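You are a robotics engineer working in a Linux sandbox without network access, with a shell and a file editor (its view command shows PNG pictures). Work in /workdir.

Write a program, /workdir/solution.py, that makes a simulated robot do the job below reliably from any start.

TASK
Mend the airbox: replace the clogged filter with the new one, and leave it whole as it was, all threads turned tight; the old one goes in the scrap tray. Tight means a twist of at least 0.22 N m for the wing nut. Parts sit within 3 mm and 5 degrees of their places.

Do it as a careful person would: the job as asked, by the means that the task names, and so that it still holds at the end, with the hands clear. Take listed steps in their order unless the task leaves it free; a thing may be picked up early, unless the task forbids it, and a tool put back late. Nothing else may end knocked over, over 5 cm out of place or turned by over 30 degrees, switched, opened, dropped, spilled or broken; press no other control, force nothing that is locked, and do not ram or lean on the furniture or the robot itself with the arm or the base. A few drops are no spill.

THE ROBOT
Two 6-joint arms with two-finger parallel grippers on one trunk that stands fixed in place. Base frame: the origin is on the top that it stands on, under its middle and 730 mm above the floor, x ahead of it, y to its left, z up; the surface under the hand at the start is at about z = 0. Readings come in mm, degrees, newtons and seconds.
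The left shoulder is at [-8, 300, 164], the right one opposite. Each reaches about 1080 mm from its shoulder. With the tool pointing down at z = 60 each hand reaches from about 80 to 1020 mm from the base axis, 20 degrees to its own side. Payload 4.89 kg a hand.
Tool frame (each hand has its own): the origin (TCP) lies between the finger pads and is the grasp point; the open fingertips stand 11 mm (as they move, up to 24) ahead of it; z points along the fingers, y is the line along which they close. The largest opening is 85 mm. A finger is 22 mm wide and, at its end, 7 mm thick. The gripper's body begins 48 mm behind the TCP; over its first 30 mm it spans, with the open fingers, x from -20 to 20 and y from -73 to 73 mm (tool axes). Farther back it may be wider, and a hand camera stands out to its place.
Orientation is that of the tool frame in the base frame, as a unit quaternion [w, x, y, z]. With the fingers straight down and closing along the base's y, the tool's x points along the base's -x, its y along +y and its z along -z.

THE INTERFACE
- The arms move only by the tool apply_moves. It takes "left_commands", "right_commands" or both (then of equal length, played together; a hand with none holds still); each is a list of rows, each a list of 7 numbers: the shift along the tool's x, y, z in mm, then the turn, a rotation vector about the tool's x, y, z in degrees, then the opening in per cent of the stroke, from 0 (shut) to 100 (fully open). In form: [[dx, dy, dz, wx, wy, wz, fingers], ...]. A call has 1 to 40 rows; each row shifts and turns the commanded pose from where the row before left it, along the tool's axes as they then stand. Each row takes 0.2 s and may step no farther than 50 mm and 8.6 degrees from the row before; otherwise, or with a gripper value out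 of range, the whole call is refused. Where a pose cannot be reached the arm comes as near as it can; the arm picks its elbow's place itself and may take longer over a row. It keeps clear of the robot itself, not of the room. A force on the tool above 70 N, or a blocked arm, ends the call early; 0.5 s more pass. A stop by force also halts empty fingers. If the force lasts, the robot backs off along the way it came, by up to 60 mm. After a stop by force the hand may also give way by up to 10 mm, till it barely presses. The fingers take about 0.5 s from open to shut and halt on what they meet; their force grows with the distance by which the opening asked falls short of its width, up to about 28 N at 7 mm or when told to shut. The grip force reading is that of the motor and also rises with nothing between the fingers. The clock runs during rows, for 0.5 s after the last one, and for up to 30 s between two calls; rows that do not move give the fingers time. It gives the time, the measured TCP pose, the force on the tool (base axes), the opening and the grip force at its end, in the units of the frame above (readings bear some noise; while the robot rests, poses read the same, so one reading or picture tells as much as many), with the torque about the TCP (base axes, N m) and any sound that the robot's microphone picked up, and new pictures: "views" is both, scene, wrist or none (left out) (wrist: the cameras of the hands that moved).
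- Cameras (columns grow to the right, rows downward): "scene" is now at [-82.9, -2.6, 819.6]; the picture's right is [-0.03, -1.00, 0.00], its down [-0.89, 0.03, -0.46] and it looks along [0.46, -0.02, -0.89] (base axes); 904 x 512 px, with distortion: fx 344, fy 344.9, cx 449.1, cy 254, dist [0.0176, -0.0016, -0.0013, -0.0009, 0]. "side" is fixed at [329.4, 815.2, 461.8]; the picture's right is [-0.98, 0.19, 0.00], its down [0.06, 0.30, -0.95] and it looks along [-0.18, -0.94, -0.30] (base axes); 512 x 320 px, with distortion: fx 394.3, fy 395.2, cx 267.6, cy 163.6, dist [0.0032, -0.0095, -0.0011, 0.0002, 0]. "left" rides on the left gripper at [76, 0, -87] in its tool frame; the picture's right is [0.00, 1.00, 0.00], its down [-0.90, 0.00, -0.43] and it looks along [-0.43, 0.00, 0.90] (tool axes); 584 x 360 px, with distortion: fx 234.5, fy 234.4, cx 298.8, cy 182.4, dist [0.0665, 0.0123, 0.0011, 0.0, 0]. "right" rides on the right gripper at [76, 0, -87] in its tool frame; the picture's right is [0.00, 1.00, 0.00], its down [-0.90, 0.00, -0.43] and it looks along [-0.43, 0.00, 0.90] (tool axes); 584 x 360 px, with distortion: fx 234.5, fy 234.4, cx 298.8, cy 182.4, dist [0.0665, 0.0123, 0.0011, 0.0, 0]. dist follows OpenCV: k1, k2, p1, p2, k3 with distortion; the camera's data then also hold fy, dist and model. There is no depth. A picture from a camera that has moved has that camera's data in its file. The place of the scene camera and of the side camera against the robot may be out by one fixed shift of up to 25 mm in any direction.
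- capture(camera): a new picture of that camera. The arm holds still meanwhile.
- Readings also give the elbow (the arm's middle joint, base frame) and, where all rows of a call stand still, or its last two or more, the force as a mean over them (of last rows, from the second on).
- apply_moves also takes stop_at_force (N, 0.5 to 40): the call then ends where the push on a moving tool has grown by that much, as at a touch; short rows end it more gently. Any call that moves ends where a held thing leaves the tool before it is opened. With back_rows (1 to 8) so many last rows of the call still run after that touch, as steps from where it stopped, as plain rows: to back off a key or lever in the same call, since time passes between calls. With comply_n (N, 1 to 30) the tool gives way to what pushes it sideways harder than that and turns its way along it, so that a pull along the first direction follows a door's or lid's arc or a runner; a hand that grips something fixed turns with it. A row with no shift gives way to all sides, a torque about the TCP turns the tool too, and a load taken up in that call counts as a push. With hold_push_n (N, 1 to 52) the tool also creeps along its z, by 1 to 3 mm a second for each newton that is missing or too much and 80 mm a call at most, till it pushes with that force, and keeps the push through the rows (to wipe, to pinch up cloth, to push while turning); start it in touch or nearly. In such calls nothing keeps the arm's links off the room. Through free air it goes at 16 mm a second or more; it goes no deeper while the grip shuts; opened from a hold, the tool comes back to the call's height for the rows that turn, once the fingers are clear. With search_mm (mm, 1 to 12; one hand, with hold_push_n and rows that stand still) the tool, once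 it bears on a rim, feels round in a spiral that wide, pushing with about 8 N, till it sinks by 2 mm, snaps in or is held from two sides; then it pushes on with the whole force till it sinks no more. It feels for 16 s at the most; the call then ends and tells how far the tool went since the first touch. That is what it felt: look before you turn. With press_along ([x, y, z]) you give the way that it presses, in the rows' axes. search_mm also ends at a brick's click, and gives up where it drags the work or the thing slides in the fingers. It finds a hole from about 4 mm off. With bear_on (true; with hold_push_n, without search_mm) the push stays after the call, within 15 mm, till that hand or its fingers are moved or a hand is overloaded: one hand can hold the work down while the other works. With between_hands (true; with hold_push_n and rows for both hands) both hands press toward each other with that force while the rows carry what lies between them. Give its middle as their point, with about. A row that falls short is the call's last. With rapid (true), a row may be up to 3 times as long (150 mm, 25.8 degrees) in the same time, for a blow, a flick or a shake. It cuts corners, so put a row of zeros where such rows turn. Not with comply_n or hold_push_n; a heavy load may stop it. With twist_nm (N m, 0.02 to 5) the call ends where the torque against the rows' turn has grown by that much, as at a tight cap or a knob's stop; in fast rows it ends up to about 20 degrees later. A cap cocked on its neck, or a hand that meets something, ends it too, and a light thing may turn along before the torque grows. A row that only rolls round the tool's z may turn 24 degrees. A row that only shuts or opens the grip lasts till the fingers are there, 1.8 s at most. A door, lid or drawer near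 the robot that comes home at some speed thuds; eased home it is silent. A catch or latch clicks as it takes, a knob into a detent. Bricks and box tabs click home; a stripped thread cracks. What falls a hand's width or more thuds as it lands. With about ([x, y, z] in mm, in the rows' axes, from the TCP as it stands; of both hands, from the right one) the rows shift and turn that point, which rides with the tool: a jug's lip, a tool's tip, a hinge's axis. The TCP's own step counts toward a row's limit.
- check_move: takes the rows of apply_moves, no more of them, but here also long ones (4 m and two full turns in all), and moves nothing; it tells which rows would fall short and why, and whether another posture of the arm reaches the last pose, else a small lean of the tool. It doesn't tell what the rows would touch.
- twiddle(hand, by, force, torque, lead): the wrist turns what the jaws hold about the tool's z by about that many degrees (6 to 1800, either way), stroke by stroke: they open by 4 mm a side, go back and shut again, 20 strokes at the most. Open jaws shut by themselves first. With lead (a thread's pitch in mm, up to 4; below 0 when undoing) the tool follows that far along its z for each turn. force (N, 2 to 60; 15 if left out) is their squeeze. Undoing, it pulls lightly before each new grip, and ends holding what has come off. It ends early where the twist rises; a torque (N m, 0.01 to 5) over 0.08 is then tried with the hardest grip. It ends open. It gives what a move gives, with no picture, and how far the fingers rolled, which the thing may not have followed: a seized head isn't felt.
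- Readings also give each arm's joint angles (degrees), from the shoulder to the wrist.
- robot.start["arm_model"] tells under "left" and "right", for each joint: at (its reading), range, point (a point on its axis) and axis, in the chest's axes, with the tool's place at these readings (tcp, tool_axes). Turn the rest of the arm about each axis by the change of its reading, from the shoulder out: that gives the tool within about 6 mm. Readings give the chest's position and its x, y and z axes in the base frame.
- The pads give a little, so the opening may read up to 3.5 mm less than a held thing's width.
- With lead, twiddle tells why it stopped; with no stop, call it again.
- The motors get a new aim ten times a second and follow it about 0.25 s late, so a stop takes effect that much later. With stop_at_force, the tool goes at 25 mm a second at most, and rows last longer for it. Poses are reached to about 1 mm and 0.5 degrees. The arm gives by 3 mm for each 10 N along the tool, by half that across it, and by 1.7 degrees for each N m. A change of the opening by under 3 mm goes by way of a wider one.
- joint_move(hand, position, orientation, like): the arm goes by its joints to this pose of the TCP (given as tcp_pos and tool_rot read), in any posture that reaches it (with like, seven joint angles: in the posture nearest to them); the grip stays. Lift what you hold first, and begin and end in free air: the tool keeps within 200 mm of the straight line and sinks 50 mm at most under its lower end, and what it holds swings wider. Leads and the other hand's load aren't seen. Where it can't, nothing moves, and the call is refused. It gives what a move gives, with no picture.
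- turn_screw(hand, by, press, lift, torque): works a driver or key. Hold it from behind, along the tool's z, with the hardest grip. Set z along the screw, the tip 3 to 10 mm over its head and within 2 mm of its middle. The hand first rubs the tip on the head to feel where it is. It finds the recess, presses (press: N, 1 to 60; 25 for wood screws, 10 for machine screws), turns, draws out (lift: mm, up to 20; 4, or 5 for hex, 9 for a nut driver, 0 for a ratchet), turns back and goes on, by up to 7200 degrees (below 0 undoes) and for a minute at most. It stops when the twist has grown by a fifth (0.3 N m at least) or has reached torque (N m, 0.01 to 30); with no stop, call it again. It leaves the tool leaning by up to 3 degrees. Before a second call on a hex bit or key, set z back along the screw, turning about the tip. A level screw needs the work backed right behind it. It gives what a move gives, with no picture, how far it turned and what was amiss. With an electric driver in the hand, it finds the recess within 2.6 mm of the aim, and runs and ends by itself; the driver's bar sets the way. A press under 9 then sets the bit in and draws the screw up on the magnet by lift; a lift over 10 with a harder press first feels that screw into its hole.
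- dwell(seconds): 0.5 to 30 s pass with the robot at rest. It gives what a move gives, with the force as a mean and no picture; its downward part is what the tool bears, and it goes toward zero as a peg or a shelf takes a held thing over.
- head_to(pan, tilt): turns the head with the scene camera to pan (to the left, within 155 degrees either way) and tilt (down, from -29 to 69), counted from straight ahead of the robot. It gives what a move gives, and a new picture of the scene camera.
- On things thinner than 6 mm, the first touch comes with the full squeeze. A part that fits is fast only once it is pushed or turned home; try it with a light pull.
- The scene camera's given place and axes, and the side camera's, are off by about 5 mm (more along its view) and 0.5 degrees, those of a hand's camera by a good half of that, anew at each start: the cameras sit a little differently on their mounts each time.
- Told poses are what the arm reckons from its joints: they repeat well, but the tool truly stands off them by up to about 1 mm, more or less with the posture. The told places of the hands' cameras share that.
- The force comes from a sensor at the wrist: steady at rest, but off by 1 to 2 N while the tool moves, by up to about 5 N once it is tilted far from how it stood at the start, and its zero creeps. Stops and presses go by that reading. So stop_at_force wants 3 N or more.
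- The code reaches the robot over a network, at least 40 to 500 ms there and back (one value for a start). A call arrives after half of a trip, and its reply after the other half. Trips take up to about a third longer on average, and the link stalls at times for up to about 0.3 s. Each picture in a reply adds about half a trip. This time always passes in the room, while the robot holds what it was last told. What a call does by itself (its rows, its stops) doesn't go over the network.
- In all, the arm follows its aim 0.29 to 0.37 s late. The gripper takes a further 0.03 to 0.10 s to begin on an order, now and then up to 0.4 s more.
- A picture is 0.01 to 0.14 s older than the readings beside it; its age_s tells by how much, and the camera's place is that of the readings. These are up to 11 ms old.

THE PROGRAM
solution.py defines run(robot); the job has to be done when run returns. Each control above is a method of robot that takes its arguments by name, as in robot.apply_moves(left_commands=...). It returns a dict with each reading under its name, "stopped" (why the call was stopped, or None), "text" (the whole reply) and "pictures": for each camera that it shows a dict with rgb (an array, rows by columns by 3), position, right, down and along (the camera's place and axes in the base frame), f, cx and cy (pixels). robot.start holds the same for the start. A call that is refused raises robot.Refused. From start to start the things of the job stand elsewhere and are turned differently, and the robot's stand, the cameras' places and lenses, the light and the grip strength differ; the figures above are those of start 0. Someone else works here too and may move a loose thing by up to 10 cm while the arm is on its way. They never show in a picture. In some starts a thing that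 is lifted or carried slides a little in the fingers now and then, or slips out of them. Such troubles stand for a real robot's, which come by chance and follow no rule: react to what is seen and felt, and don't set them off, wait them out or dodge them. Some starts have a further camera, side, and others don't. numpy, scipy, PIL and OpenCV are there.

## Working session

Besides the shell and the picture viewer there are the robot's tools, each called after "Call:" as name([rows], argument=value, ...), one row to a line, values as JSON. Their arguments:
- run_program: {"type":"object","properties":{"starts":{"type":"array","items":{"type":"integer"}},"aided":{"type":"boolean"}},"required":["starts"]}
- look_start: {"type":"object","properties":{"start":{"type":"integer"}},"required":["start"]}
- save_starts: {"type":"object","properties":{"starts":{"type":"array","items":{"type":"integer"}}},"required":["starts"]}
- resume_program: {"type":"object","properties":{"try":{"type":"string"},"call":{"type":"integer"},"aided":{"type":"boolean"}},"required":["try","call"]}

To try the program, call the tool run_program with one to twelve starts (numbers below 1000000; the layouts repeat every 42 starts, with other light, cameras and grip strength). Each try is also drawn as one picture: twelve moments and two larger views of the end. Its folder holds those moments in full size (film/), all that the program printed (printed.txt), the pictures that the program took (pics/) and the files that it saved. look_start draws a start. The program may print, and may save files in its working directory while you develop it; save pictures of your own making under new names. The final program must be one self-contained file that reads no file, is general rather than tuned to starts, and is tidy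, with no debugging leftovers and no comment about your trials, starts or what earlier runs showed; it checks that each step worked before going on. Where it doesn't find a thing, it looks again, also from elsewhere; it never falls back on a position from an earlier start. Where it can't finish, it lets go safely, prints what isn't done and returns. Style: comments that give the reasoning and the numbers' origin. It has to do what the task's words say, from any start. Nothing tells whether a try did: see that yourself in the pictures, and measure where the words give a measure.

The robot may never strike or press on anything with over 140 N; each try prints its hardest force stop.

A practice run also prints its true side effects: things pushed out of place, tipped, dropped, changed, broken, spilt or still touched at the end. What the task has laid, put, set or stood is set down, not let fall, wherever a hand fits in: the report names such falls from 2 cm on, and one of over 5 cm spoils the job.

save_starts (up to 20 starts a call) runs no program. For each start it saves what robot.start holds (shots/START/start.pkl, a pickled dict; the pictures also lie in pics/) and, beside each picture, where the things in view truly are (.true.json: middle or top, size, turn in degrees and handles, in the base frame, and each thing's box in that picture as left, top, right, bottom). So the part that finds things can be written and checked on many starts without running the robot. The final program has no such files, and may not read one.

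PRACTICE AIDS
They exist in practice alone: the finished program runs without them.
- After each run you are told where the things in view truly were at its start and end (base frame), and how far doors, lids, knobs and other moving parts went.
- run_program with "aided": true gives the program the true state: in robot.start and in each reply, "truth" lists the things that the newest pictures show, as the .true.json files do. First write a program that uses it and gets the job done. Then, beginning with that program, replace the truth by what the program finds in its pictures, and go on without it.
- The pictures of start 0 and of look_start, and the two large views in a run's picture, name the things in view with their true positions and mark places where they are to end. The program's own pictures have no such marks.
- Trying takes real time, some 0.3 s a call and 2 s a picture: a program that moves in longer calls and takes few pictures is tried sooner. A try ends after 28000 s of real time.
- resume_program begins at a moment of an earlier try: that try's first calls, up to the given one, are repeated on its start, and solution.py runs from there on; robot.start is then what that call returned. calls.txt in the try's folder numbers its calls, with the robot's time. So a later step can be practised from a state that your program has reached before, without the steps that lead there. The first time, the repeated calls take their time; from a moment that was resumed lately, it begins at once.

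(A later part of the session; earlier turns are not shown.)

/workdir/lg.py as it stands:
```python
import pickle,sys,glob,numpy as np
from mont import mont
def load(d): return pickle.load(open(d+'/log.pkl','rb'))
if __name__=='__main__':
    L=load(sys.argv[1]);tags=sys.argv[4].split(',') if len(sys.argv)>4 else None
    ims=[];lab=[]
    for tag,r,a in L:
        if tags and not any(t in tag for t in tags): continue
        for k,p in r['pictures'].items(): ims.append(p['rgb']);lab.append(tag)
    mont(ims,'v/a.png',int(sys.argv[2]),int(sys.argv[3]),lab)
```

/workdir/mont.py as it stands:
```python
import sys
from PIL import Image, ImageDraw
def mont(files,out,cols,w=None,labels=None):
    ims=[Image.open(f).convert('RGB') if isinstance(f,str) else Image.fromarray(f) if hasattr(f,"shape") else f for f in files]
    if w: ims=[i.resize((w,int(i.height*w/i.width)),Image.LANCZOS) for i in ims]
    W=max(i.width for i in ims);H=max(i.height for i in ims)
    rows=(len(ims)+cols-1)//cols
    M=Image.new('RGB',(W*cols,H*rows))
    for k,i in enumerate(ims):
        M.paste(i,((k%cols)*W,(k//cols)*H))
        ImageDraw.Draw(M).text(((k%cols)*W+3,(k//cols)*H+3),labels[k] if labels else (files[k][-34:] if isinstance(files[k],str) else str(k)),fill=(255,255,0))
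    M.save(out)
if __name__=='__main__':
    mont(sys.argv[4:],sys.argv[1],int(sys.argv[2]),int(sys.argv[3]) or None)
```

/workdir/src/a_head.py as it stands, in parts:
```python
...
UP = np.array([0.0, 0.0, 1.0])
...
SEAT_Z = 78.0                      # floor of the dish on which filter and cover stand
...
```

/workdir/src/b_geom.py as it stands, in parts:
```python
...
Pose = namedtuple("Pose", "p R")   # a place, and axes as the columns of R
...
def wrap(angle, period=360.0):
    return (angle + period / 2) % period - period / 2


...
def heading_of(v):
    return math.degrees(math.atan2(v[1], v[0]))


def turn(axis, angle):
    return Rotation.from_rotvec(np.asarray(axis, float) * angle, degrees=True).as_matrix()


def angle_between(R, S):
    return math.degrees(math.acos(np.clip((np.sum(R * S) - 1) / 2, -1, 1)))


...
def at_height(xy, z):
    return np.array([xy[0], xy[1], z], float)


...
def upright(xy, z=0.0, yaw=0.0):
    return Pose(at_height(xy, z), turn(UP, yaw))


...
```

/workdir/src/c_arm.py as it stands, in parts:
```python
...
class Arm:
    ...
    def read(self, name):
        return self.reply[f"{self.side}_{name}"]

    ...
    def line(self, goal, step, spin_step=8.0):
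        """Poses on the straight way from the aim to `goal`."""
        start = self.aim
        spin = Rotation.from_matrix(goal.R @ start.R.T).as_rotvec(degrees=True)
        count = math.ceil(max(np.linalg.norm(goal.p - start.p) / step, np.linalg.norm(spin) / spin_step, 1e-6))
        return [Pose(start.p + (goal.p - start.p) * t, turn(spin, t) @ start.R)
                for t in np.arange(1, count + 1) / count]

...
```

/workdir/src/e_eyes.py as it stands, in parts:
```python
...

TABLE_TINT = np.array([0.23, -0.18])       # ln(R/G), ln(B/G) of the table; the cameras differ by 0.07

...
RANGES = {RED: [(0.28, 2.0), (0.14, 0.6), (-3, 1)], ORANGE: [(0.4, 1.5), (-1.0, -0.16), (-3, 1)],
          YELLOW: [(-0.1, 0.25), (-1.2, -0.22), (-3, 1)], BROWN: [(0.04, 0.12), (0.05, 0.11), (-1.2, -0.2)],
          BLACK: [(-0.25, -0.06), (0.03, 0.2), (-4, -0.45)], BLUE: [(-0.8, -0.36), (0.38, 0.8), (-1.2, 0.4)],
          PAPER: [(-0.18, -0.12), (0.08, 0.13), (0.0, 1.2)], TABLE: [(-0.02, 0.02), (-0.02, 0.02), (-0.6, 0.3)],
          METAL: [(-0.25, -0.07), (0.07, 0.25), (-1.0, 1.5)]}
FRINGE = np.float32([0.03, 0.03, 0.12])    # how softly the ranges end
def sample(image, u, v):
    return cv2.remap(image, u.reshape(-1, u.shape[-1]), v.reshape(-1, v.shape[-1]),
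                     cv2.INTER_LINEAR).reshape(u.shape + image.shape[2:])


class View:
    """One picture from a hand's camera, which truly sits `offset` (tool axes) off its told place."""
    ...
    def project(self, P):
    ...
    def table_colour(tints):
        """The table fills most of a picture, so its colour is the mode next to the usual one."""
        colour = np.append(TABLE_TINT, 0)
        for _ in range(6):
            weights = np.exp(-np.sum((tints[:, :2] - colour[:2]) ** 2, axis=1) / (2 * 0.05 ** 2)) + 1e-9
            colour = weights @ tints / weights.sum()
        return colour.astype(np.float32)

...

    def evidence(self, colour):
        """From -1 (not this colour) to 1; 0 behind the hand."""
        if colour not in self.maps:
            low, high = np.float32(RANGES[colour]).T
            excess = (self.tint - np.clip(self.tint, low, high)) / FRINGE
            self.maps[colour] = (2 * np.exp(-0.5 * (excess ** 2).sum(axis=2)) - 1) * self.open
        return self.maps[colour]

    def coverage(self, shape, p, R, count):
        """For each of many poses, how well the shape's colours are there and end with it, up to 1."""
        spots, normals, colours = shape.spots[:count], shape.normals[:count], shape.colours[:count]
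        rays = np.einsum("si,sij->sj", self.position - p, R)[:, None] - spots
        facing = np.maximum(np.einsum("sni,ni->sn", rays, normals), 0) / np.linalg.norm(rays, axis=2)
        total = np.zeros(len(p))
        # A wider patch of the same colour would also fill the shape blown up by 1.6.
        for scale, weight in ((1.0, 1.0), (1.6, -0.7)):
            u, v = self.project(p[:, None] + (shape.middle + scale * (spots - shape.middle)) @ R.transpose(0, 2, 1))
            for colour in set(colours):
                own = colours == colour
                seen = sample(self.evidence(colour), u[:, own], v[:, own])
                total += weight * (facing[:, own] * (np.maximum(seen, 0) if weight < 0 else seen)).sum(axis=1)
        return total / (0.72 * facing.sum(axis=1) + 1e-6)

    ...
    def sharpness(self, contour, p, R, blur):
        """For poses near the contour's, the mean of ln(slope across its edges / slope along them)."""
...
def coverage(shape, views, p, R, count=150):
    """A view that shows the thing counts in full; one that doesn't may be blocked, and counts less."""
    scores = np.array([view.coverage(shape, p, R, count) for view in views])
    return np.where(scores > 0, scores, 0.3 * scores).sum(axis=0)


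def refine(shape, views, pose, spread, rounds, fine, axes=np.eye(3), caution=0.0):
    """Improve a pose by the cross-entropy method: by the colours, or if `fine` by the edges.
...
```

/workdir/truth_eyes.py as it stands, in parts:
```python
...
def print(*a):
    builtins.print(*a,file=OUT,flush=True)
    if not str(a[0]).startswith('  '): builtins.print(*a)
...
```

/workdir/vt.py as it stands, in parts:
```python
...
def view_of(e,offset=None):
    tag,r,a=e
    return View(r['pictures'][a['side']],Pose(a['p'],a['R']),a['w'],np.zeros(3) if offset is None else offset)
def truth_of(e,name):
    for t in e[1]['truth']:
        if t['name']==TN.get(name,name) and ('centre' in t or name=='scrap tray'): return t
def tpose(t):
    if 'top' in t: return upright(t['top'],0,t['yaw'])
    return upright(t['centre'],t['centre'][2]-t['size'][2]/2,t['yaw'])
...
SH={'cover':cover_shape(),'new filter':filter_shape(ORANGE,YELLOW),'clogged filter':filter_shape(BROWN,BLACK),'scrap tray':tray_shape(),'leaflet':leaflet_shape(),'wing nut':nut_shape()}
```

Call:
run_program(starts=[23,28,39,37,4,6,11,16,21,27,38,18], aided=true)

```text
start 23: the program ran to its end; ended at 26 s after 12 calls; force stops 0; side effects: none; picture: runs/031_start23/film.png
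truly, at the start (base frame, mm): new filter middle [51.0, 213.0, 33.0], turned -18.0 degrees; airbox cover middle [170.0, 100.0, 121.0], turned 90.0 degrees; wing nut middle [170.0, 100.0, 174.0], turned 90.0 degrees; scrap tray top [160.0, -230.0, 4.0], turned 90.0 degrees
truly, at the end (base frame, mm): new filter middle [51.0, 213.0, 33.0], turned -18.0 degrees; airbox cover middle [170.0, 100.0, 121.0], turned 90.0 degrees; wing nut middle [170.0, 100.0, 174.0], turned 90.0 degrees; scrap tray top [160.0, -230.0, 4.0], turned 90.0 degrees

start 28: the program ran to its end; ended at 26 s after 12 calls; force stops 0; side effects: none; picture: runs/031_start28/film.png
truly, at the start (base frame, mm): new filter middle [149.0, 219.0, 33.0], turned 15.0 degrees; airbox cover middle [170.0, 100.0, 121.0], turned 90.0 degrees; wing nut middle [170.0, 100.0, 174.0], turned 90.0 degrees; scrap tray top [160.0, -230.0, 4.0], turned 90.0 degrees
truly, at the end (base frame, mm): new filter middle [149.0, 219.0, 33.0], turned 15.0 degrees; airbox cover middle [170.0, 100.0, 121.0], turned 90.0 degrees; wing nut middle [170.0, 100.0, 174.0], turned 90.0 degrees; scrap tray top [160.0, -230.0, 4.0], turned 90.0 degrees

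start 39: the program ran to its end; ended at 27 s after 12 calls; force stops 0; side effects: none; picture: runs/031_start39/film.png
truly, at the start (base frame, mm): new filter middle [242.0, 292.0, 33.0], turned -179.0 degrees; airbox cover middle [170.0, 100.0, 121.0], turned 90.0 degrees; wing nut middle [170.0, 100.0, 174.0], turned 90.0 degrees; scrap tray top [160.0, -230.0, 4.0], turned 90.0 degrees
truly, at the end (base frame, mm): new filter middle [242.0, 292.0, 33.0], turned -179.0 degrees; airbox cover middle [170.0, 100.0, 121.0], turned 90.0 degrees; wing nut middle [170.0, 100.0, 174.0], turned 90.0 degrees; scrap tray top [160.0, -230.0, 4.0], turned 90.0 degrees

start 37: the program ran to its end; ended at 27 s after 12 calls; force stops 0; side effects: none; picture: runs/031_start37/film.png
truly, at the start (base frame, mm): new filter middle [506.0, -3.0, 33.0], turned 179.0 degrees; airbox cover middle [370.0, 0.0, 121.0], turned 90.0 degrees; wing nut middle [370.0, 0.0, 174.0], turned 90.0 degrees; scrap tray top [360.0, -330.0, 4.0], turned 90.0 degrees; scrap tray middle [360.0, -330.0, 15.0], turned 90.0 degrees
truly, at the end (base frame, mm): new filter middle [506.0, -3.0, 33.0], turned 179.0 degrees; airbox cover middle [370.0, 0.0, 121.0], turned 90.0 degrees; wing nut middle [370.0, 0.0, 174.0], turned 90.0 degrees; scrap tray top [360.0, -330.0, 4.0], turned 90.0 degrees

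start 4: the program ran to its end; ended at 25 s after 12 calls; force stops 0; side effects: none; picture: runs/031_start4/film.png
truly, at the start (base frame, mm): new filter middle [177.0, -366.0, 33.0], turned 10.0 degrees; airbox cover middle [130.0, -100.0, 121.0], turned -90.0 degrees; wing nut middle [130.0, -100.0, 174.0], turned -90.0 degrees; scrap tray top [140.0, 230.0, 4.0], turned -90.0 degrees; leaflet middle [447.0, -93.0, 133.0], turned -75.0 degrees
truly, at the end (base frame, mm): new filter middle [177.0, -366.0, 33.0], turned 10.0 degrees; airbox cover middle [130.0, -100.0, 121.0], turned -90.0 degrees; wing nut middle [130.0, -100.0, 174.0], turned -90.0 degrees; scrap tray top [140.0, 230.0, 4.0], turned -90.0 degrees; leaflet middle [447.0, -93.0, 133.0], turned -75.0 degrees

start 6: the program ran to its end; ended at 29 s after 12 calls; force stops 0; side effects: none; picture: runs/031_start6/film.png
truly, at the start (base frame, mm): new filter middle [194.0, -319.0, 33.0], turned 104.0 degrees; airbox cover middle [130.0, -100.0, 121.0], turned -90.0 degrees; wing nut middle [130.0, -100.0, 174.0], turned -90.0 degrees; scrap tray top [140.0, 230.0, 4.0], turned -90.0 degrees; leaflet middle [399.0, 25.0, 133.0], turned -92.0 degrees
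truly, at the end (base frame, mm): new filter middle [194.0, -319.0, 33.0], turned 104.0 degrees; airbox cover middle [130.0, -100.0, 121.0], turned -90.0 degrees; wing nut middle [130.0, -100.0, 174.0], turned -90.0 degrees; scrap tray top [140.0, 230.0, 4.0], turned -90.0 degrees

start 11: the program ran to its end; ended at 24 s after 12 calls; force stops 0; side effects: none; picture: runs/031_start11/film.png
truly, at the start (base frame, mm): new filter middle [91.0, -274.0, 33.0], turned -72.0 degrees; airbox cover middle [130.0, -100.0, 121.0], turned -90.0 degrees; wing nut middle [130.0, -100.0, 174.0], turned -90.0 degrees; scrap tray top [140.0, 230.0, 4.0], turned -90.0 degrees; leaflet middle [408.0, -91.0, 133.0], turned -73.0 degrees
truly, at the end (base frame, mm): new filter middle [91.0, -274.0, 33.0], turned -72.0 degrees; airbox cover middle [130.0, -100.0, 121.0], turned -90.0 degrees; wing nut middle [130.0, -100.0, 174.0], turned -90.0 degrees; scrap tray top [140.0, 230.0, 4.0], turned -90.0 degrees; leaflet middle [408.0, -91.0, 133.0], turned -73.0 degrees

start 16: the program ran to its end; ended at 27 s after 12 calls; force stops 0; side effects: none; picture: runs/031_start16/film.png
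truly, at the start (base frame, mm): new filter middle [80.0, -276.0, 33.0], turned 92.0 degrees; airbox cover middle [130.0, -100.0, 121.0], turned -90.0 degrees; wing nut middle [130.0, -100.0, 174.0], turned -90.0 degrees; scrap tray top [140.0, 230.0, 4.0], turned -90.0 degrees; leaflet middle [475.0, -191.0, 133.0], turned -98.0 degrees
truly, at the end (base frame, mm): new filter middle [80.0, -276.0, 33.0], turned 92.0 degrees; airbox cover middle [130.0, -100.0, 121.0], turned -90.0 degrees; wing nut middle [130.0, -100.0, 174.0], turned -90.0 degrees; scrap tray top [140.0, 230.0, 4.0], turned -90.0 degrees; leaflet middle [475.0, -191.0, 133.0], turned -98.0 degrees

start 21: the program ran to its end; ended at 29 s after 12 calls; force stops 0; side effects: none; picture: runs/031_start21/film.png
truly, at the start (base frame, mm): new filter middle [83.0, -275.0, 33.0], turned -83.0 degrees; airbox cover middle [130.0, -100.0, 121.0], turned -90.0 degrees; wing nut middle [130.0, -100.0, 174.0], turned -90.0 degrees; scrap tray top [140.0, 230.0, 4.0], turned -90.0 degrees; leaflet middle [358.0, -2.0, 133.0], turned -85.0 degrees
truly, at the end (base frame, mm): new filter middle [83.0, -275.0, 33.0], turned -83.0 degrees; airbox cover middle [130.0, -100.0, 121.0], turned -90.0 degrees; wing nut middle [130.0, -100.0, 174.0], turned -90.0 degrees; scrap tray top [140.0, 230.0, 4.0], turned -90.0 degrees

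start 27: the program ran to its end; ended at 27 s after 12 calls; force stops 0; side effects: none; picture: runs/031_start27/film.png
truly, at the start (base frame, mm): new filter middle [132.0, -289.0, 33.0], turned 101.0 degrees; airbox cover middle [130.0, -100.0, 121.0], turned -90.0 degrees; wing nut middle [130.0, -100.0, 174.0], turned -90.0 degrees; scrap tray top [140.0, 230.0, 4.0], turned -90.0 degrees; leaflet middle [375.0, 20.0, 133.0], turned -100.0 degrees
truly, at the end (base frame, mm): new filter middle [132.0, -289.0, 33.0], turned 101.0 degrees; airbox cover middle [130.0, -100.0, 121.0], turned -90.0 degrees; wing nut middle [130.0, -100.0, 174.0], turned -90.0 degrees; scrap tray top [140.0, 230.0, 4.0], turned -90.0 degrees

start 38: the program ran to its end; ended at 26 s after 12 calls; force stops 0; side effects: none; picture: runs/031_start38/film.png
truly, at the start (base frame, mm): new filter middle [47.0, -278.0, 33.0], turned -138.0 degrees; airbox cover middle [130.0, -100.0, 121.0], turned -90.0 degrees; wing nut middle [130.0, -100.0, 174.0], turned -90.0 degrees; scrap tray top [140.0, 230.0, 4.0], turned -90.0 degrees; leaflet middle [391.0, -26.0, 133.0], turned -79.0 degrees
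truly, at the end (base frame, mm): new filter middle [47.0, -278.0, 33.0], turned -138.0 degrees; airbox cover middle [130.0, -100.0, 121.0], turned -90.0 degrees; wing nut middle [130.0, -100.0, 174.0], turned -90.0 degrees; scrap tray top [140.0, 230.0, 4.0], turned -90.0 degrees; leaflet middle [391.0, -26.0, 133.0], turned -79.0 degrees

start 18: the program ran to its end; ended at 25 s after 12 calls; force stops 0; side effects: none; picture: runs/031_start18/film.png
truly, at the start (base frame, mm): new filter middle [237.0, -342.0, 33.0], turned 132.0 degrees; airbox cover middle [130.0, -100.0, 121.0], turned -90.0 degrees; wing nut middle [130.0, -100.0, 174.0], turned -90.0 degrees; scrap tray top [140.0, 230.0, 4.0], turned -90.0 degrees; leaflet middle [340.0, 12.0, 133.0], turned -92.0 degrees
truly, at the end (base frame, mm): new filter middle [237.0, -342.0, 33.0], turned 132.0 degrees; airbox cover middle [130.0, -100.0, 121.0], turned -90.0 degrees; wing nut middle [130.0, -100.0, 174.0], turned -90.0 degrees; scrap tray top [140.0, 230.0, 4.0], turned -90.0 degrees
```

```bash
cd /workdir; cat >> src/e_eyes.py <<'EOF'


def certainty(shape, views, pose):
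    """Colours times edges, summed over the views: about 1 for each that shows it well."""
    total = 0.0
    for view in views:
        colours = view.coverage(shape, pose.p[None], pose.R[None], 300)[0]
        contour = view.contour(shape, pose)
        edges = view.sharpness(contour, pose.p[None], pose.R[None], 0)[0] if colours > 0 else 0.15
        total += colours * max(edges, 0.0)
    return total


def grid(middle, reach, step):
    """Points on the table within `reach`."""
    ticks = np.arange(-(reach // step), reach // step + 1) * step
    points = np.array([(x, y, 0.0) for x, y in product(ticks, ticks) if math.hypot(x, y) <= reach])
    return points + at_height(middle, 0)


def locate(shape, views, middles, attitudes, spread, tries=6):
    """The best (certainty, pose) that starts with the shape's middle at one of these places.

    `attitudes` are (axes, height to add). The likeliest few, no two alike, are refined.
    """
    guesses = []
    for R, height in attitudes:
        p = middles + height * UP - R @ shape.middle
        scores = coverage(shape, views, p, np.broadcast_to(R, (len(p), 3, 3)), 40)
        guesses += [(scores[k], Pose(p[k], R)) for k in np.argsort(-scores)[:30]]
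    chosen = []
    for _, pose in sorted(guesses, key=lambda guess: -guess[0]):
        twins = [other for other in chosen
                 if np.linalg.norm(pose.p - other.p + (pose.R - other.R) @ shape.middle) < shape.size / 2]
        if len(chosen) < tries and len(twins) < tries // 2 and all(angle_between(pose.R, other.R) > 40 for other in twins):
            chosen.append(pose)
    found = []
    for pose in chosen:
        rough, _ = refine(shape, views, pose, spread, 7, fine=False)
        pose, _ = refine(shape, views, rough, 0.7 * np.array(spread), 21, fine=True)
        found.append((certainty(shape, views, pose), pose))
    return max(found, key=lambda item: item[0])
EOF
cat > t10.py <<'EOF'
from vt import *
ims=[]
for d in sorted(glob.glob('runs/03[01]*')):
    L=load(d);T=pickle.load(open(d+'/T.pkl','rb'));t0=time.time();V=[view_of(e) for e in L];out=[]
    s=SH['cover'];c,P=locate(s,V,grid((200,0),600,20),[(np.eye(3),SEAT_Z+43)],(8,8));out.append(f"cover {c:.2f} {(P.p-T['airbox cover']['centre'])[:2]}")
    s=SH['scrap tray'];c,P=locate(s,V,grid((200,0),700,30),[(turn(UP,a),17) for a in (0,45,90,135)],(10,10,0,0,0,12));t=tpose(T['scrap tray']);out.append(f"tray {c:.2f} {(P.p-t.p)[:2]} {wrap(heading_of(P.R[:,0])-T['scrap tray']['yaw'],180):.0f}")
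    s=SH['new filter'];c,P=locate(s,V,grid(T['airbox cover']['centre'],450,14),[(np.eye(3),33)],(6,6));out.append(f"filter {c:.2f} {(P.p-T['new filter']['centre'])[:2]}")
    t1=time.time()
    s=SH['leaflet'];c,P=locate(s,V,grid((100,0),700,40),[(turn(UP,a),132.5) for a in range(0,360,20)],(20,20,0,0,0,7));t=T.get('leaflet') or pickle.load(open(f"shots/{d.split('start')[1]}/start.pkl",'rb')) and None
    out.append(f"leaflet {c:.2f} {P.p[:2]-(t['centre'][:2] if t else 0)} {wrap(heading_of(P.R[:,0])-(t['yaw'] if t else 0)):.0f}")
    print(d[-7:],*out,f"{t1-t0:.1f} {time.time()-t1:.1f}",sep=' | ')
EOF
export OMP_NUM_THREADS=1; python3 t10.py
```

```text
_start0 | cover 1.74 [ 2.53 -0.16] | tray 3.31 [ 3.94 -1.35] -1 | filter 0.45 [3.53 0.74] | leaflet 3.27 [0.87 0.08] -1 | 2.7 1.1
start17 | cover 2.18 [0.84 2.52] | tray 5.91 [-0.86  6.52] -0 | filter 4.34 [0.57 0.64] | leaflet 1.56 [ 483.67 -259.87] -177 | 2.5 1.1
_start3 | cover 1.55 [-3.46  0.27] | tray 3.31 [0.38 5.02] -0 | filter 2.81 [-2.5   1.03] | leaflet 1.04 [ 454.64 -222.21] -90 | 2.7 1.2
start11 | cover 0.71 [ 0.03 -0.55] | tray 3.71 [ 1.5 -2.7] -1 | filter 0.82 [ 0.39 -1.72] | leaflet 0.27 [-136.2   720.04] 88 | 3.0 1.2
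start16 | cover 0.60 [ 0.34 -0.4 ] | tray 3.47 [2.23 0.59] -1 | filter 0.84 [-0.28 -0.97] | leaflet 0.53 [-177.67  788.1 ] 98 | 2.9 1.2
start18 | cover 0.77 [ 2.14 -1.87] | tray 4.01 [2.3  1.17] -0 | filter 2.15 [0.58 0.19] | leaflet 3.50 [-0.81 -0.11] -1 | 2.8 1.2
start21 | cover 1.11 [-1.39 -0.93] | tray 3.83 [ 2.55 -1.45] -0 | filter 1.23 [-3.53 -2.23] | leaflet 2.92 [-0.05  4.51] -0 | 2.9 1.1
start23 | cover 1.65 [0.9  1.91] | tray 3.49 [ 0.78 -1.24] -0 | filter 1.52 [1.9  1.46] | leaflet 1.45 [ 455.86 -244.8 ] -90 | 3.0 1.3
start27 | cover 1.25 [-0.52  0.28] | tray 4.10 [ 1.78 -0.87] -1 | filter 3.62 [-0.11  1.46] | leaflet 0.51 [-135.78  575.94] 99 | 2.8 1.1
start28 | cover 1.62 [1.66 0.25] | tray 3.72 [1.93 4.24] 0 | filter 1.99 [0.44 1.45] | leaflet 0.84 [ 562.75 -143.95] 178 | 2.8 1.1
start37 | cover 1.11 [ 6.04 -6.67] | tray 4.22 [1.17 0.35] -2 | filter 2.30 [ 2.14 -3.75] | leaflet 1.00 [ 656.86 -336.44] -91 | 2.9 1.2
start38 | cover 0.82 [-2.96 -0.32] | tray 3.10 [-0.13 -2.76] 0 | filter 0.13 [-5.17 -1.74] | leaflet 2.79 [-3.42  2.02] -1 | 3.2 1.2
start39 | cover 1.41 [ 0.13 -5.92] | tray 3.14 [-5.68  3.23] -0 | filter 1.24 [-4.39  5.5 ] | leaflet 0.85 [ 559.28 -291.75] -87 | 3.0 1.2
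_start4 | cover 0.92 [ 2.46 -2.91] | tray 3.08 [ 2.76 -4.24] -0 | filter 2.57 [2.25 0.27] | leaflet 0.42 [-619.35   94.24] -72 | 3.0 1.1
_start6 | cover 0.93 [ 1.14 -2.82] | tray 3.59 [ 1.47 -1.92] 0 | filter 1.97 [-1.05 -2.36] | leaflet 3.57 [-0.63 -1.54] -1 | 2.8 1.1
```

```bash
cd /workdir; cat > t11.py <<'EOF'
from vt import *
ims=[];col=eval(sys.argv[1])
for d in sys.argv[2:]:
    L=load('runs/'+d)
    for e in (L[3],L[5]):
        v=view_of(e);ims+=[v.picture['rgb'],np.dstack([(v.evidence(col)*127+128).astype('u1')]*3)]
        t=truth_of(e,'leaflet') or pickle.load(open('runs/'+d+'/T.pkl','rb')).get('leaflet')
        if t:
            P=tpose(t);s=SH['leaflet'];u,w=v.project((P.p+s.spots@P.R.T)[None]);T=sample(v.tint,u,w)[0];ok=sample(v.open,u,w)[0]>.9
            if ok.sum()>10:
                T=T[ok];T=T[T[:,2]>np.median(T[:,2])];print(d,np.percentile(T,[10,50,90],axis=0).T.ravel())
mont(ims,'v/a.png',4,480)
EOF
python3 t11.py PAPER 031_start11 031_start16 031_start23 030_start17
```

```text
031_start11 [-0.13 -0.12 -0.11  0.09  0.09  0.1   0.61  0.66  0.69]
031_start11 [-0.1  -0.1  -0.09  0.07  0.08  0.08  0.67  0.72  0.77]
031_start16 [-0.13 -0.12 -0.11  0.08  0.09  0.1   0.6   0.64  0.67]
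031_start16 [-0.11 -0.1  -0.09  0.07  0.07  0.08  0.66  0.73  0.77]
030_start17 [-0.14 -0.14 -0.13  0.08  0.08  0.09  0.66  0.69  0.72]
030_start17 [-0.15 -0.15 -0.14  0.09  0.1   0.1   0.6   0.65  0.7 ]
```

View /workdir/v/a.png

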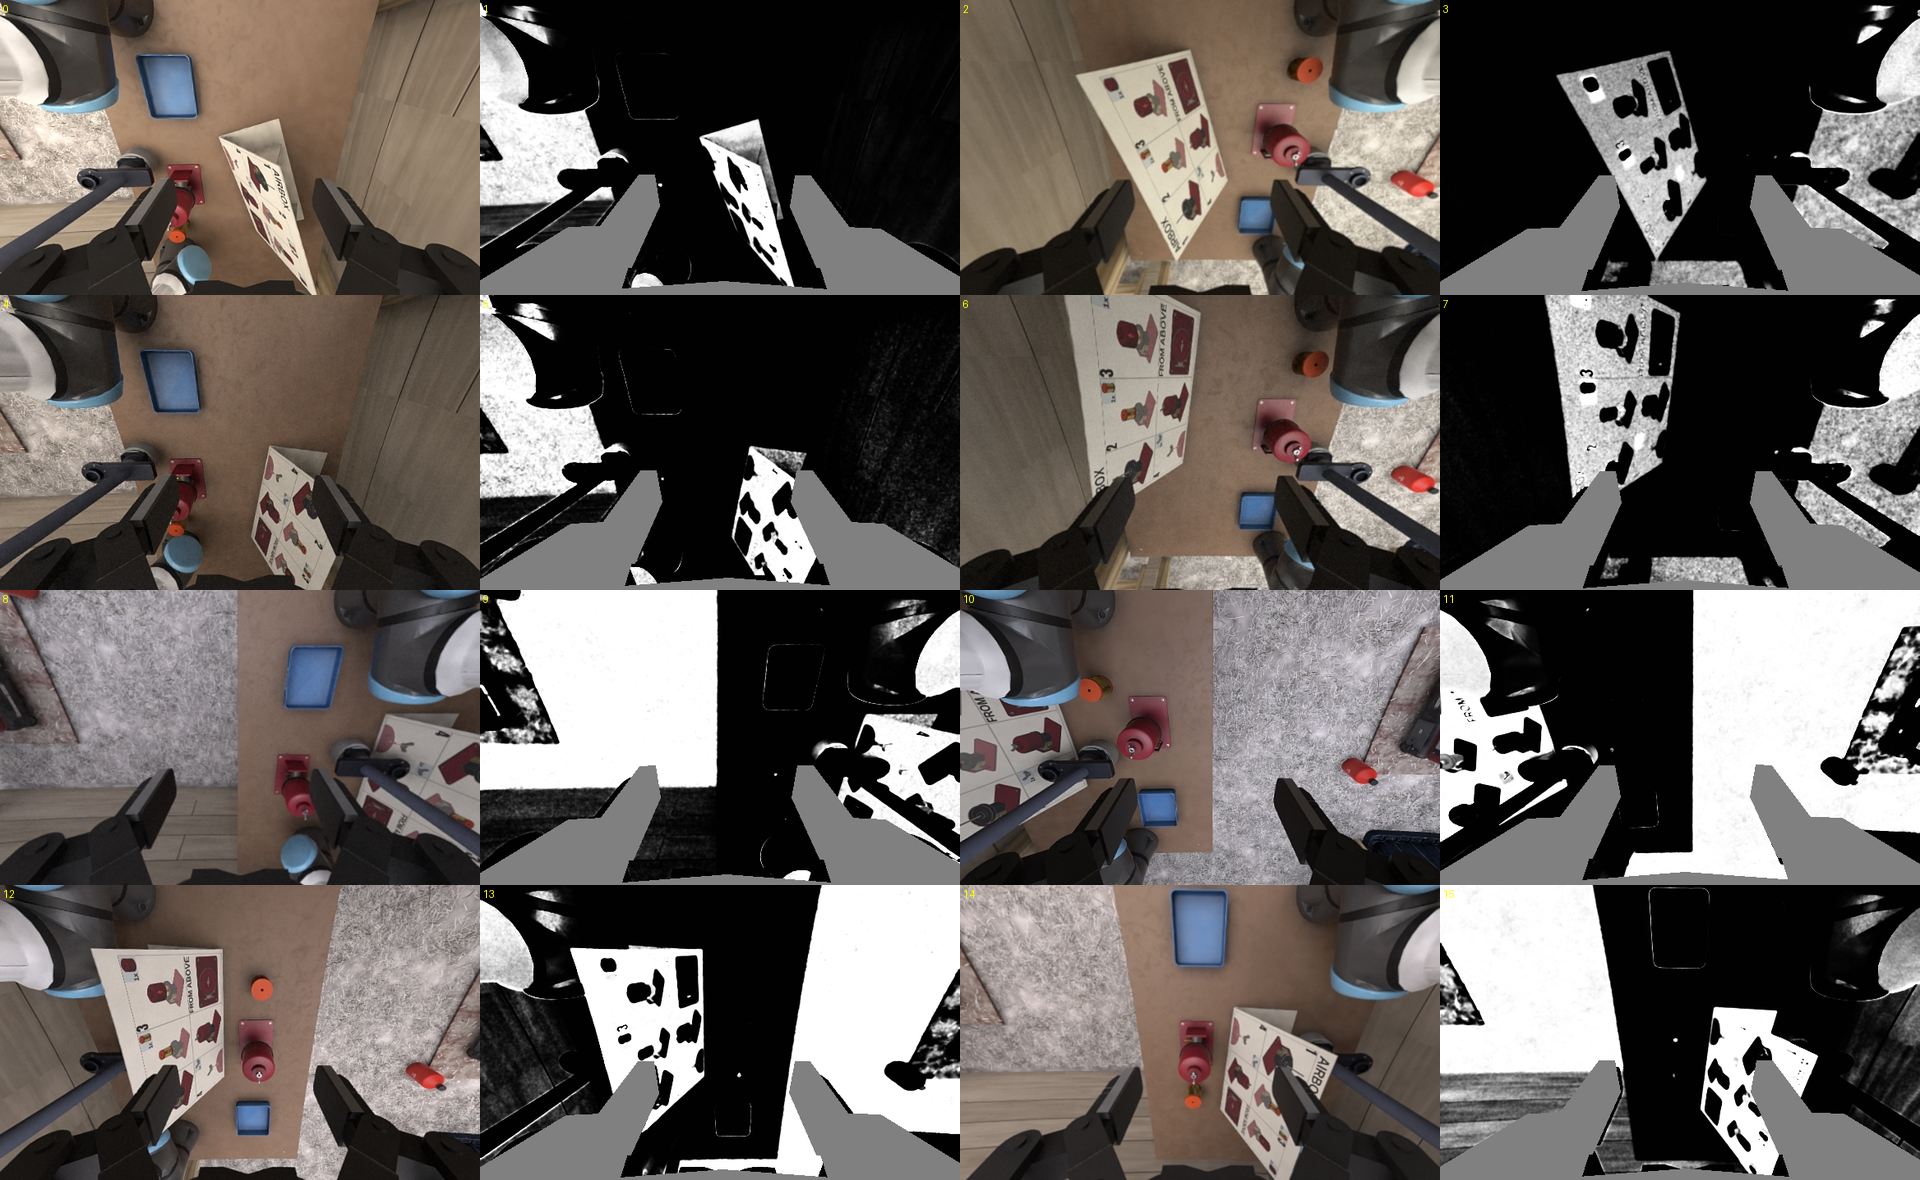

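```bash
cd /workdir; cat > t12.py <<'EOF'
from vt import *
ims=[]
for d,i in (('030_start17',3),('031_start11',5),('031_start18',5),('031_start4',5)):
    L=load('runs/'+d);v=view_of(L[i]);P=tpose(pickle.load(open('runs/'+d+'/T.pkl','rb'))['leaflet'])
    a,b=np.meshgrid(np.linspace(-230,230,920),np.linspace(1.1,-.1,600))
    X=np.dstack([a,-96.5+152*b,265*b]);u,w=v.project(P.p+X@P.R.T)
    im=cv2.remap(v.picture['rgb'],u,w,cv2.INTER_CUBIC)
    for x in range(-200,201,50): cv2.line(im,((x+230)*2,0),((x+230)*2,600),(0,255,0),1);cv2.putText(im,str(x),((x+230)*2,595),0,.5,(0,255,255))
    for k in range(0,11,2): cv2.line(im,(0,550-50*k),(920,550-50*k),(0,255,0),1);cv2.putText(im,str(k/10),(0,550-50*k),0,.5,(0,255,255))
    ims.append(im)
mont(ims,'v/a.png',2,800)
EOF
python3 t12.py
```

```text
(no output)
```

View /workdir/v/a.png

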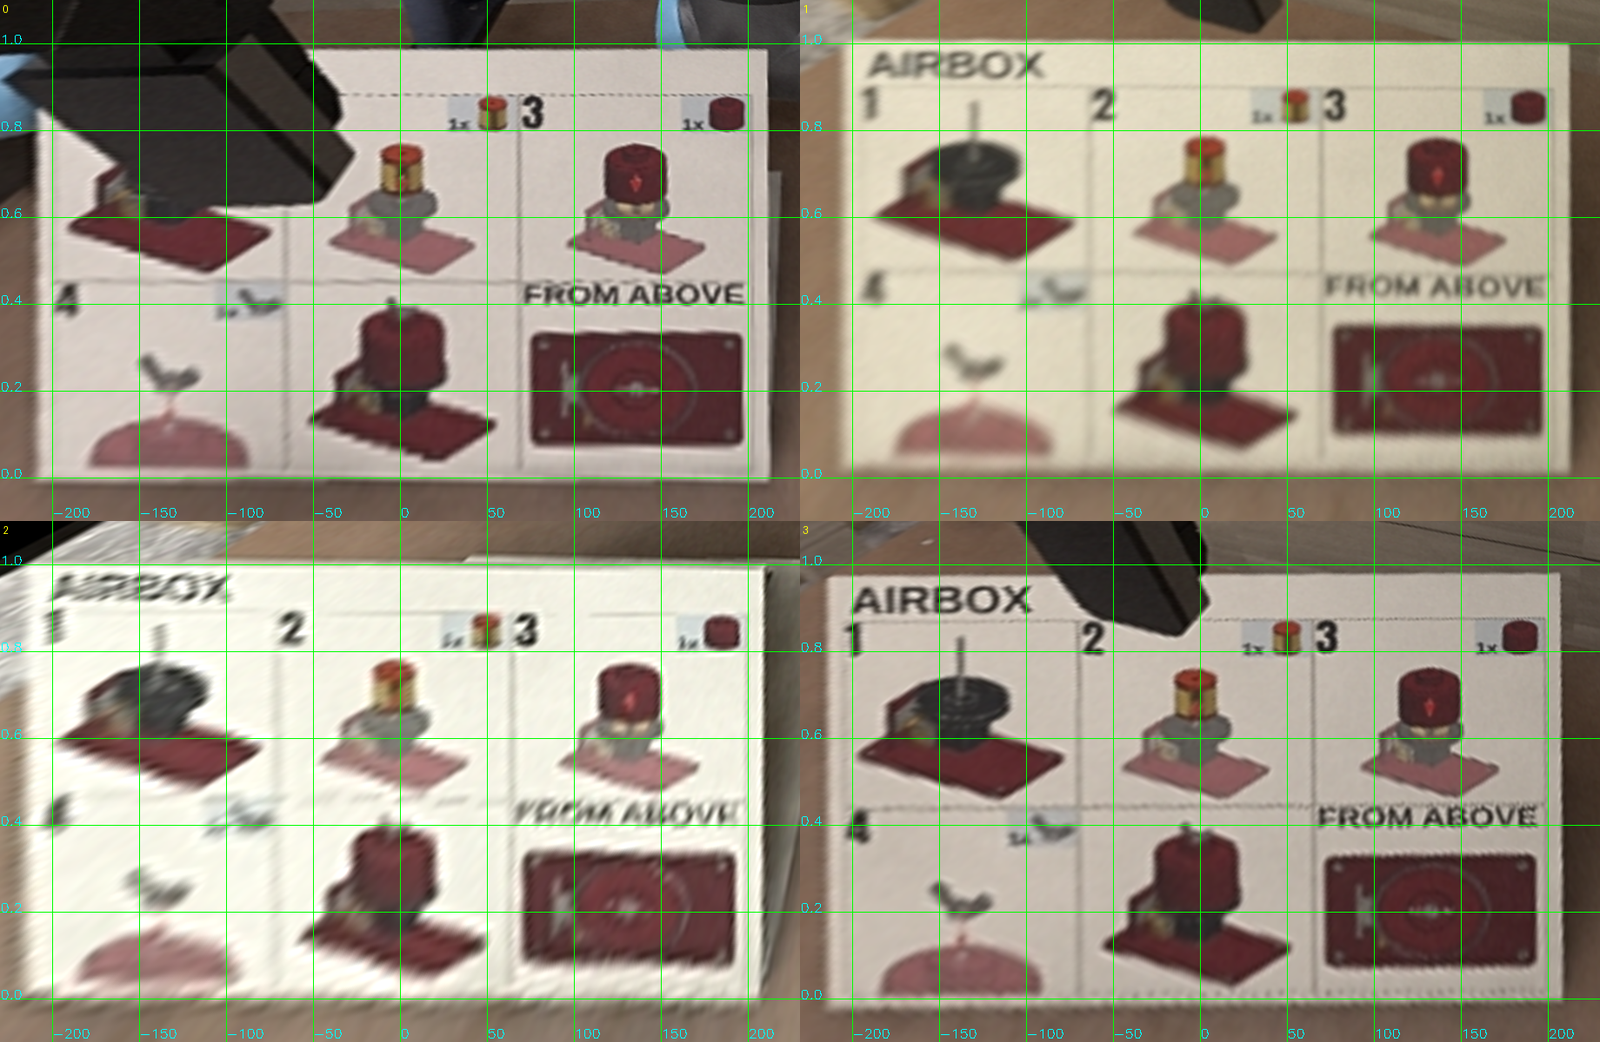

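```bash
cd /workdir; python3 - <<'EOF'
s=open('src/e_eyes.py').read()
i=s.index('    def evidence');j=s.index('    def coverage(self')
s=s[:i]+'''    def likeness(self, colour):
        low, high = np.float32(RANGES[colour]).T
        return np.exp(-0.5 * (((self.tint - np.clip(self.tint, low, high)) / FRINGE) ** 2).sum(axis=2))

    def evidence(self, colour):
        """From -1 (not this colour) to 1; 0 behind the hand."""
        if colour not in self.maps:
            like = self.likeness(colour)
            if colour == PAPER:            # the carpet is as white, but has no red drawings on it
                red = self.likeness(RED)
                near = [cv2.dilate(cv2.blur(x, (5, 5)), np.ones((81, 81), np.uint8)) for x in (like, red)]
                like = np.maximum(like, red) * near[0] * near[1]
            self.maps[colour] = (2 * like - 1) * self.open
        return self.maps[colour]

'''+s[j:]
s=s.replace("PAPER: [(-0.18, -0.12), (0.08, 0.13), (0.0, 1.2)]","PAPER: [(-0.2, -0.09), (0.06, 0.14), (0.1, 1.5)]")
s=s.replace('''        """The table fills most of a picture, so its colour is the mode next to the usual one."""
        colour = np.append(TABLE_TINT, 0)
        for _ in range(6):
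            weights = np.exp(-np.sum((tints[:, :2] - colour[:2]) ** 2, axis=1) / (2 * 0.05 ** 2)) + 1e-9''','''        """The common colour next to the table's usual one. Coming from the red side passes the walls by."""
        colour = np.append(TABLE_TINT, 0)
        for reach in (0.05, 0.035, 0.025, 0.02, 0.02, 0.02, 0.02, 0.02):
            weights = np.exp(-0.5 * np.sum((tints[:, :2] - colour[:2]) ** 2, axis=1) / reach ** 2) + 1e-12''')
s=s.replace("TABLE_TINT = np.array([0.23, -0.18])  ","TABLE_TINT = np.array([0.30, -0.17])  ")
open('src/e_eyes.py','w').write(s)
EOF
export OMP_NUM_THREADS=1; python3 t10.py; cat > t13.py <<'EOF'
from vt import *
tc=View.table_colour;C=[]
def f(t): c=tc(t);C.append(c);return c
View.table_colour=staticmethod(f)
for d in sorted(glob.glob('runs/03[01]*')+glob.glob('runs/029*')):
    C.clear();L=load(d)
    for e in L:
        if e[2]: view_of(e)
    A=np.array(C);print(d[-11:],np.percentile(A,[0,50,100],axis=0).T.ravel())
EOF
python3 t13.py
```

```text
_start0 | cover 1.44 [ 2.53 -0.17] | tray 3.44 [ 3.95 -1.35] -1 | filter 0.40 [3.55 0.73] | leaflet 3.64 [0.87 0.03] -1 | 2.7 1.2
start17 | cover 2.17 [0.84 2.54] | tray 5.94 [-0.85  6.52] -0 | filter 3.90 [0.57 0.65] | leaflet 0.50 [-3.49 44.28] -144 | 2.4 1.0
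_start3 | cover 1.55 [-3.46  0.27] | tray 3.32 [0.38 5.02] -0 | filter 2.80 [-2.46  1.03] | leaflet 0.16 [-313.67   59.61] 139 | 2.6 1.1
start11 | cover 0.72 [ 0.03 -0.54] | tray 4.10 [ 1.53 -2.75] -1 | filter 0.95 [ 0.36 -1.72] | leaflet 4.71 [-0.97 -0.84] -1 | 2.7 1.0
start16 | cover 0.66 [ 0.35 -0.41] | tray 4.08 [2.23 0.56] -1 | filter 0.91 [-0.28 -0.97] | leaflet 3.87 [-0.82 -1.48] -0 | 2.6 1.0
start18 | cover 0.65 [ 2.14 -1.87] | tray 4.18 [ 2.1  -1.31] -1 | filter 1.99 [0.56 0.19] | leaflet 4.27 [-0.79 -0.08] -1 | 2.4 1.0
start21 | cover 0.96 [-1.4  -0.93] | tray 4.09 [ 2.51 -1.48] -0 | filter 1.22 [-3.52 -2.22] | leaflet 3.68 [-0.09  4.48] -0 | 2.5 1.1
start23 | cover 1.55 [0.94 1.92] | tray 3.56 [ 0.77 -1.23] -0 | filter 1.50 [1.97 1.37] | leaflet 0.13 [-180.69  289.6 ] -37 | 2.6 1.1
start27 | cover 1.10 [-0.53  0.29] | tray 4.47 [ 1.76 -0.88] -1 | filter 3.55 [-0.11  1.46] | leaflet 3.73 [1.07 1.27] 0 | 2.6 1.2
start28 | cover 1.59 [1.61 0.26] | tray 3.75 [1.9  4.28] 0 | filter 1.97 [0.43 1.44] | leaflet 0.12 [-177.94  278.01] -38 | 2.8 1.1
start37 | cover 1.11 [ 6.06 -6.63] | tray 4.20 [1.46 0.19] -2 | filter 2.31 [ 2.19 -3.74] | leaflet 0.37 [221.93  70.8 ] -100 | 2.5 1.0
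start38 | cover 0.63 [-3.02 -0.48] | tray 2.42 [ 6.76 -1.09] 5 | filter 0.06 [-5.17 -1.69] | leaflet 3.74 [-3.39  2.06] -1 | 2.7 1.1
start39 | cover 1.37 [ 0.07 -5.91] | tray 3.15 [-5.65  3.23] -0 | filter 1.22 [-4.39  5.49] | leaflet 0.49 [-185.97    3.18] -148 | 2.6 1.1
_start4 | cover 1.10 [ 2.46 -2.93] | tray 3.29 [ 2.76 -4.26] -0 | filter 2.77 [2.28 0.26] | leaflet 3.63 [-1.82  0.42] 0 | 2.5 1.1
_start6 | cover 0.86 [ 1.14 -2.79] | tray 3.76 [ 1.48 -1.95] 0 | filter 1.93 [-1.06 -2.44] | leaflet 3.57 [-0.63 -1.56] -1 | 2.6 1.2
029_start10 [ 0.19  0.21  0.23 -0.19 -0.17 -0.14  4.36  4.62  4.71]
029_start11 [ 0.2   0.23  0.24 -0.23 -0.23 -0.21  4.54  4.67  4.77]
029_start13 [ 0.13  0.22  0.24 -0.22 -0.18 -0.14  4.19  4.54  4.67]
029_start14 [ 0.2   0.21  0.22 -0.24 -0.22 -0.21  4.44  4.63  4.84]
029_start15 [ 0.17  0.19  0.19 -0.18 -0.17 -0.14  4.52  4.63  4.72]
029_start16 [ 0.19  0.23  0.23 -0.22 -0.21 -0.17  4.32  4.46  4.71]
029_start18 [ 0.14  0.16  0.18 -0.2  -0.17 -0.15  4.39  4.62  4.81]
029_start19 [ 0.21  0.24  0.25 -0.2  -0.19 -0.16  4.3   4.48  4.67]
029_start20 [ 0.11  0.17  0.19 -0.19 -0.16 -0.12  4.52  4.7   4.86]
/029_start6 [ 0.15  0.16  0.18 -0.2  -0.17 -0.16  4.43  4.55  4.71]
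/029_start8 [ 0.17  0.19  0.21 -0.19 -0.17 -0.16  4.37  4.54  4.75]
/029_start9 [ 0.16  0.18  0.19 -0.18 -0.16 -0.13  4.38  4.55  4.7 ]
/030_start0 [ 0.17  0.2   0.23 -0.21 -0.17 -0.14  4.53  4.56  4.8 ]
030_start17 [ 0.2   0.2   0.22 -0.16 -0.14 -0.13  4.57  4.7   4.76]
/030_start3 [ 0.17  0.17  0.18 -0.16 -0.15 -0.14  4.49  4.6   4.81]
031_start11 [ 0.19  0.21  0.23 -0.23 -0.22 -0.2   4.58  4.69  4.8 ]
031_start16 [ 0.18  0.19  0.21 -0.19 -0.17 -0.16  4.42  4.61  4.67]
031_start18 [ 0.14  0.17  0.18 -0.19 -0.17 -0.15  4.52  4.63  4.8 ]
031_start21 [ 0.16  0.18  0.2  -0.19 -0.18 -0.16  4.5   4.72  4.81]
031_start23 [ 0.17  0.18  0.19 -0.11 -0.1  -0.09  4.49  4.57  4.64]
031_start27 [ 0.16  0.18  0.23 -0.18 -0.15 -0.14  4.65  4.75  4.96]
031_start28 [ 0.19  0.2   0.21 -0.19 -0.17 -0.16  4.59  4.7   4.76]
031_start37 [ 0.17  0.19  0.22 -0.19 -0.17 -0.14  4.41  4.62  4.89]
031_start38 [ 0.21  0.22  0.24 -0.26 -0.23 -0.2   4.56  4.69  4.87]
031_start39 [ 0.12  0.16  0.21 -0.21 -0.18 -0.14  4.56  4.66  4.7 ]
/031_start4 [ 0.17  0.19  0.21 -0.16 -0.15 -0.12  4.54  4.61  4.72]
/031_start6 [ 0.14  0.17  0.18 -0.2  -0.19 -0.15  4.4   4.65  4.77]
```

```bash
cd /workdir; cat > t14.py <<'EOF'
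from vt import *
ims=[]
for d,P in (('030_start17',upright((171,83),0,87)),('031_start23',upright((-178,110),0,90))):
    L=load('runs/'+d);V=[view_of(e) for e in L];s=SH['leaflet']
    P,_=refine(s,V,P,(20,20,0,0,0,7),10,False);P,_=refine(s,V,P,(10,10,0,0,0,4),21,True)
    print(P.p,heading_of(P.R[:,0]),[round(float(v.coverage(s,P.p[None],P.R[None],300)[0]),2) for v in V],[round(float(v.coverage(s,P.p[None],P.R[None],40)[0]),2) for v in V],certainty(s,V,P))
    for v in V[2:]:
        im=np.dstack([(v.evidence(PAPER)*127+128).astype('u1')]*3);u,w=v.project(P.p+s.spots@P.R.T)
        for x,y in zip(u,w): cv2.circle(im,(int(x),int(y)),2,(255,0,0),-1)
        ims.append(im)
mont(ims,'v/a.png',4,480)
EOF
python3 t14.py
```

```text
[171.26  82.49   0.  ] 87.16284691434282 [-0.0, 0.0, 0.29, 0.5, 0.0, 0.51] [0.06, 0.0, 0.24, 0.35, -0.13, 0.31] 2.8602888720637596
[-253.2   64.4    0. ] 76.07864522467358 [0.0, 0.0, 0.0, 0.03, 0.01, 0.14] [0.0, 0.0, 0.0, 0.01, -0.21, 0.31] 0.021485318853545668
```

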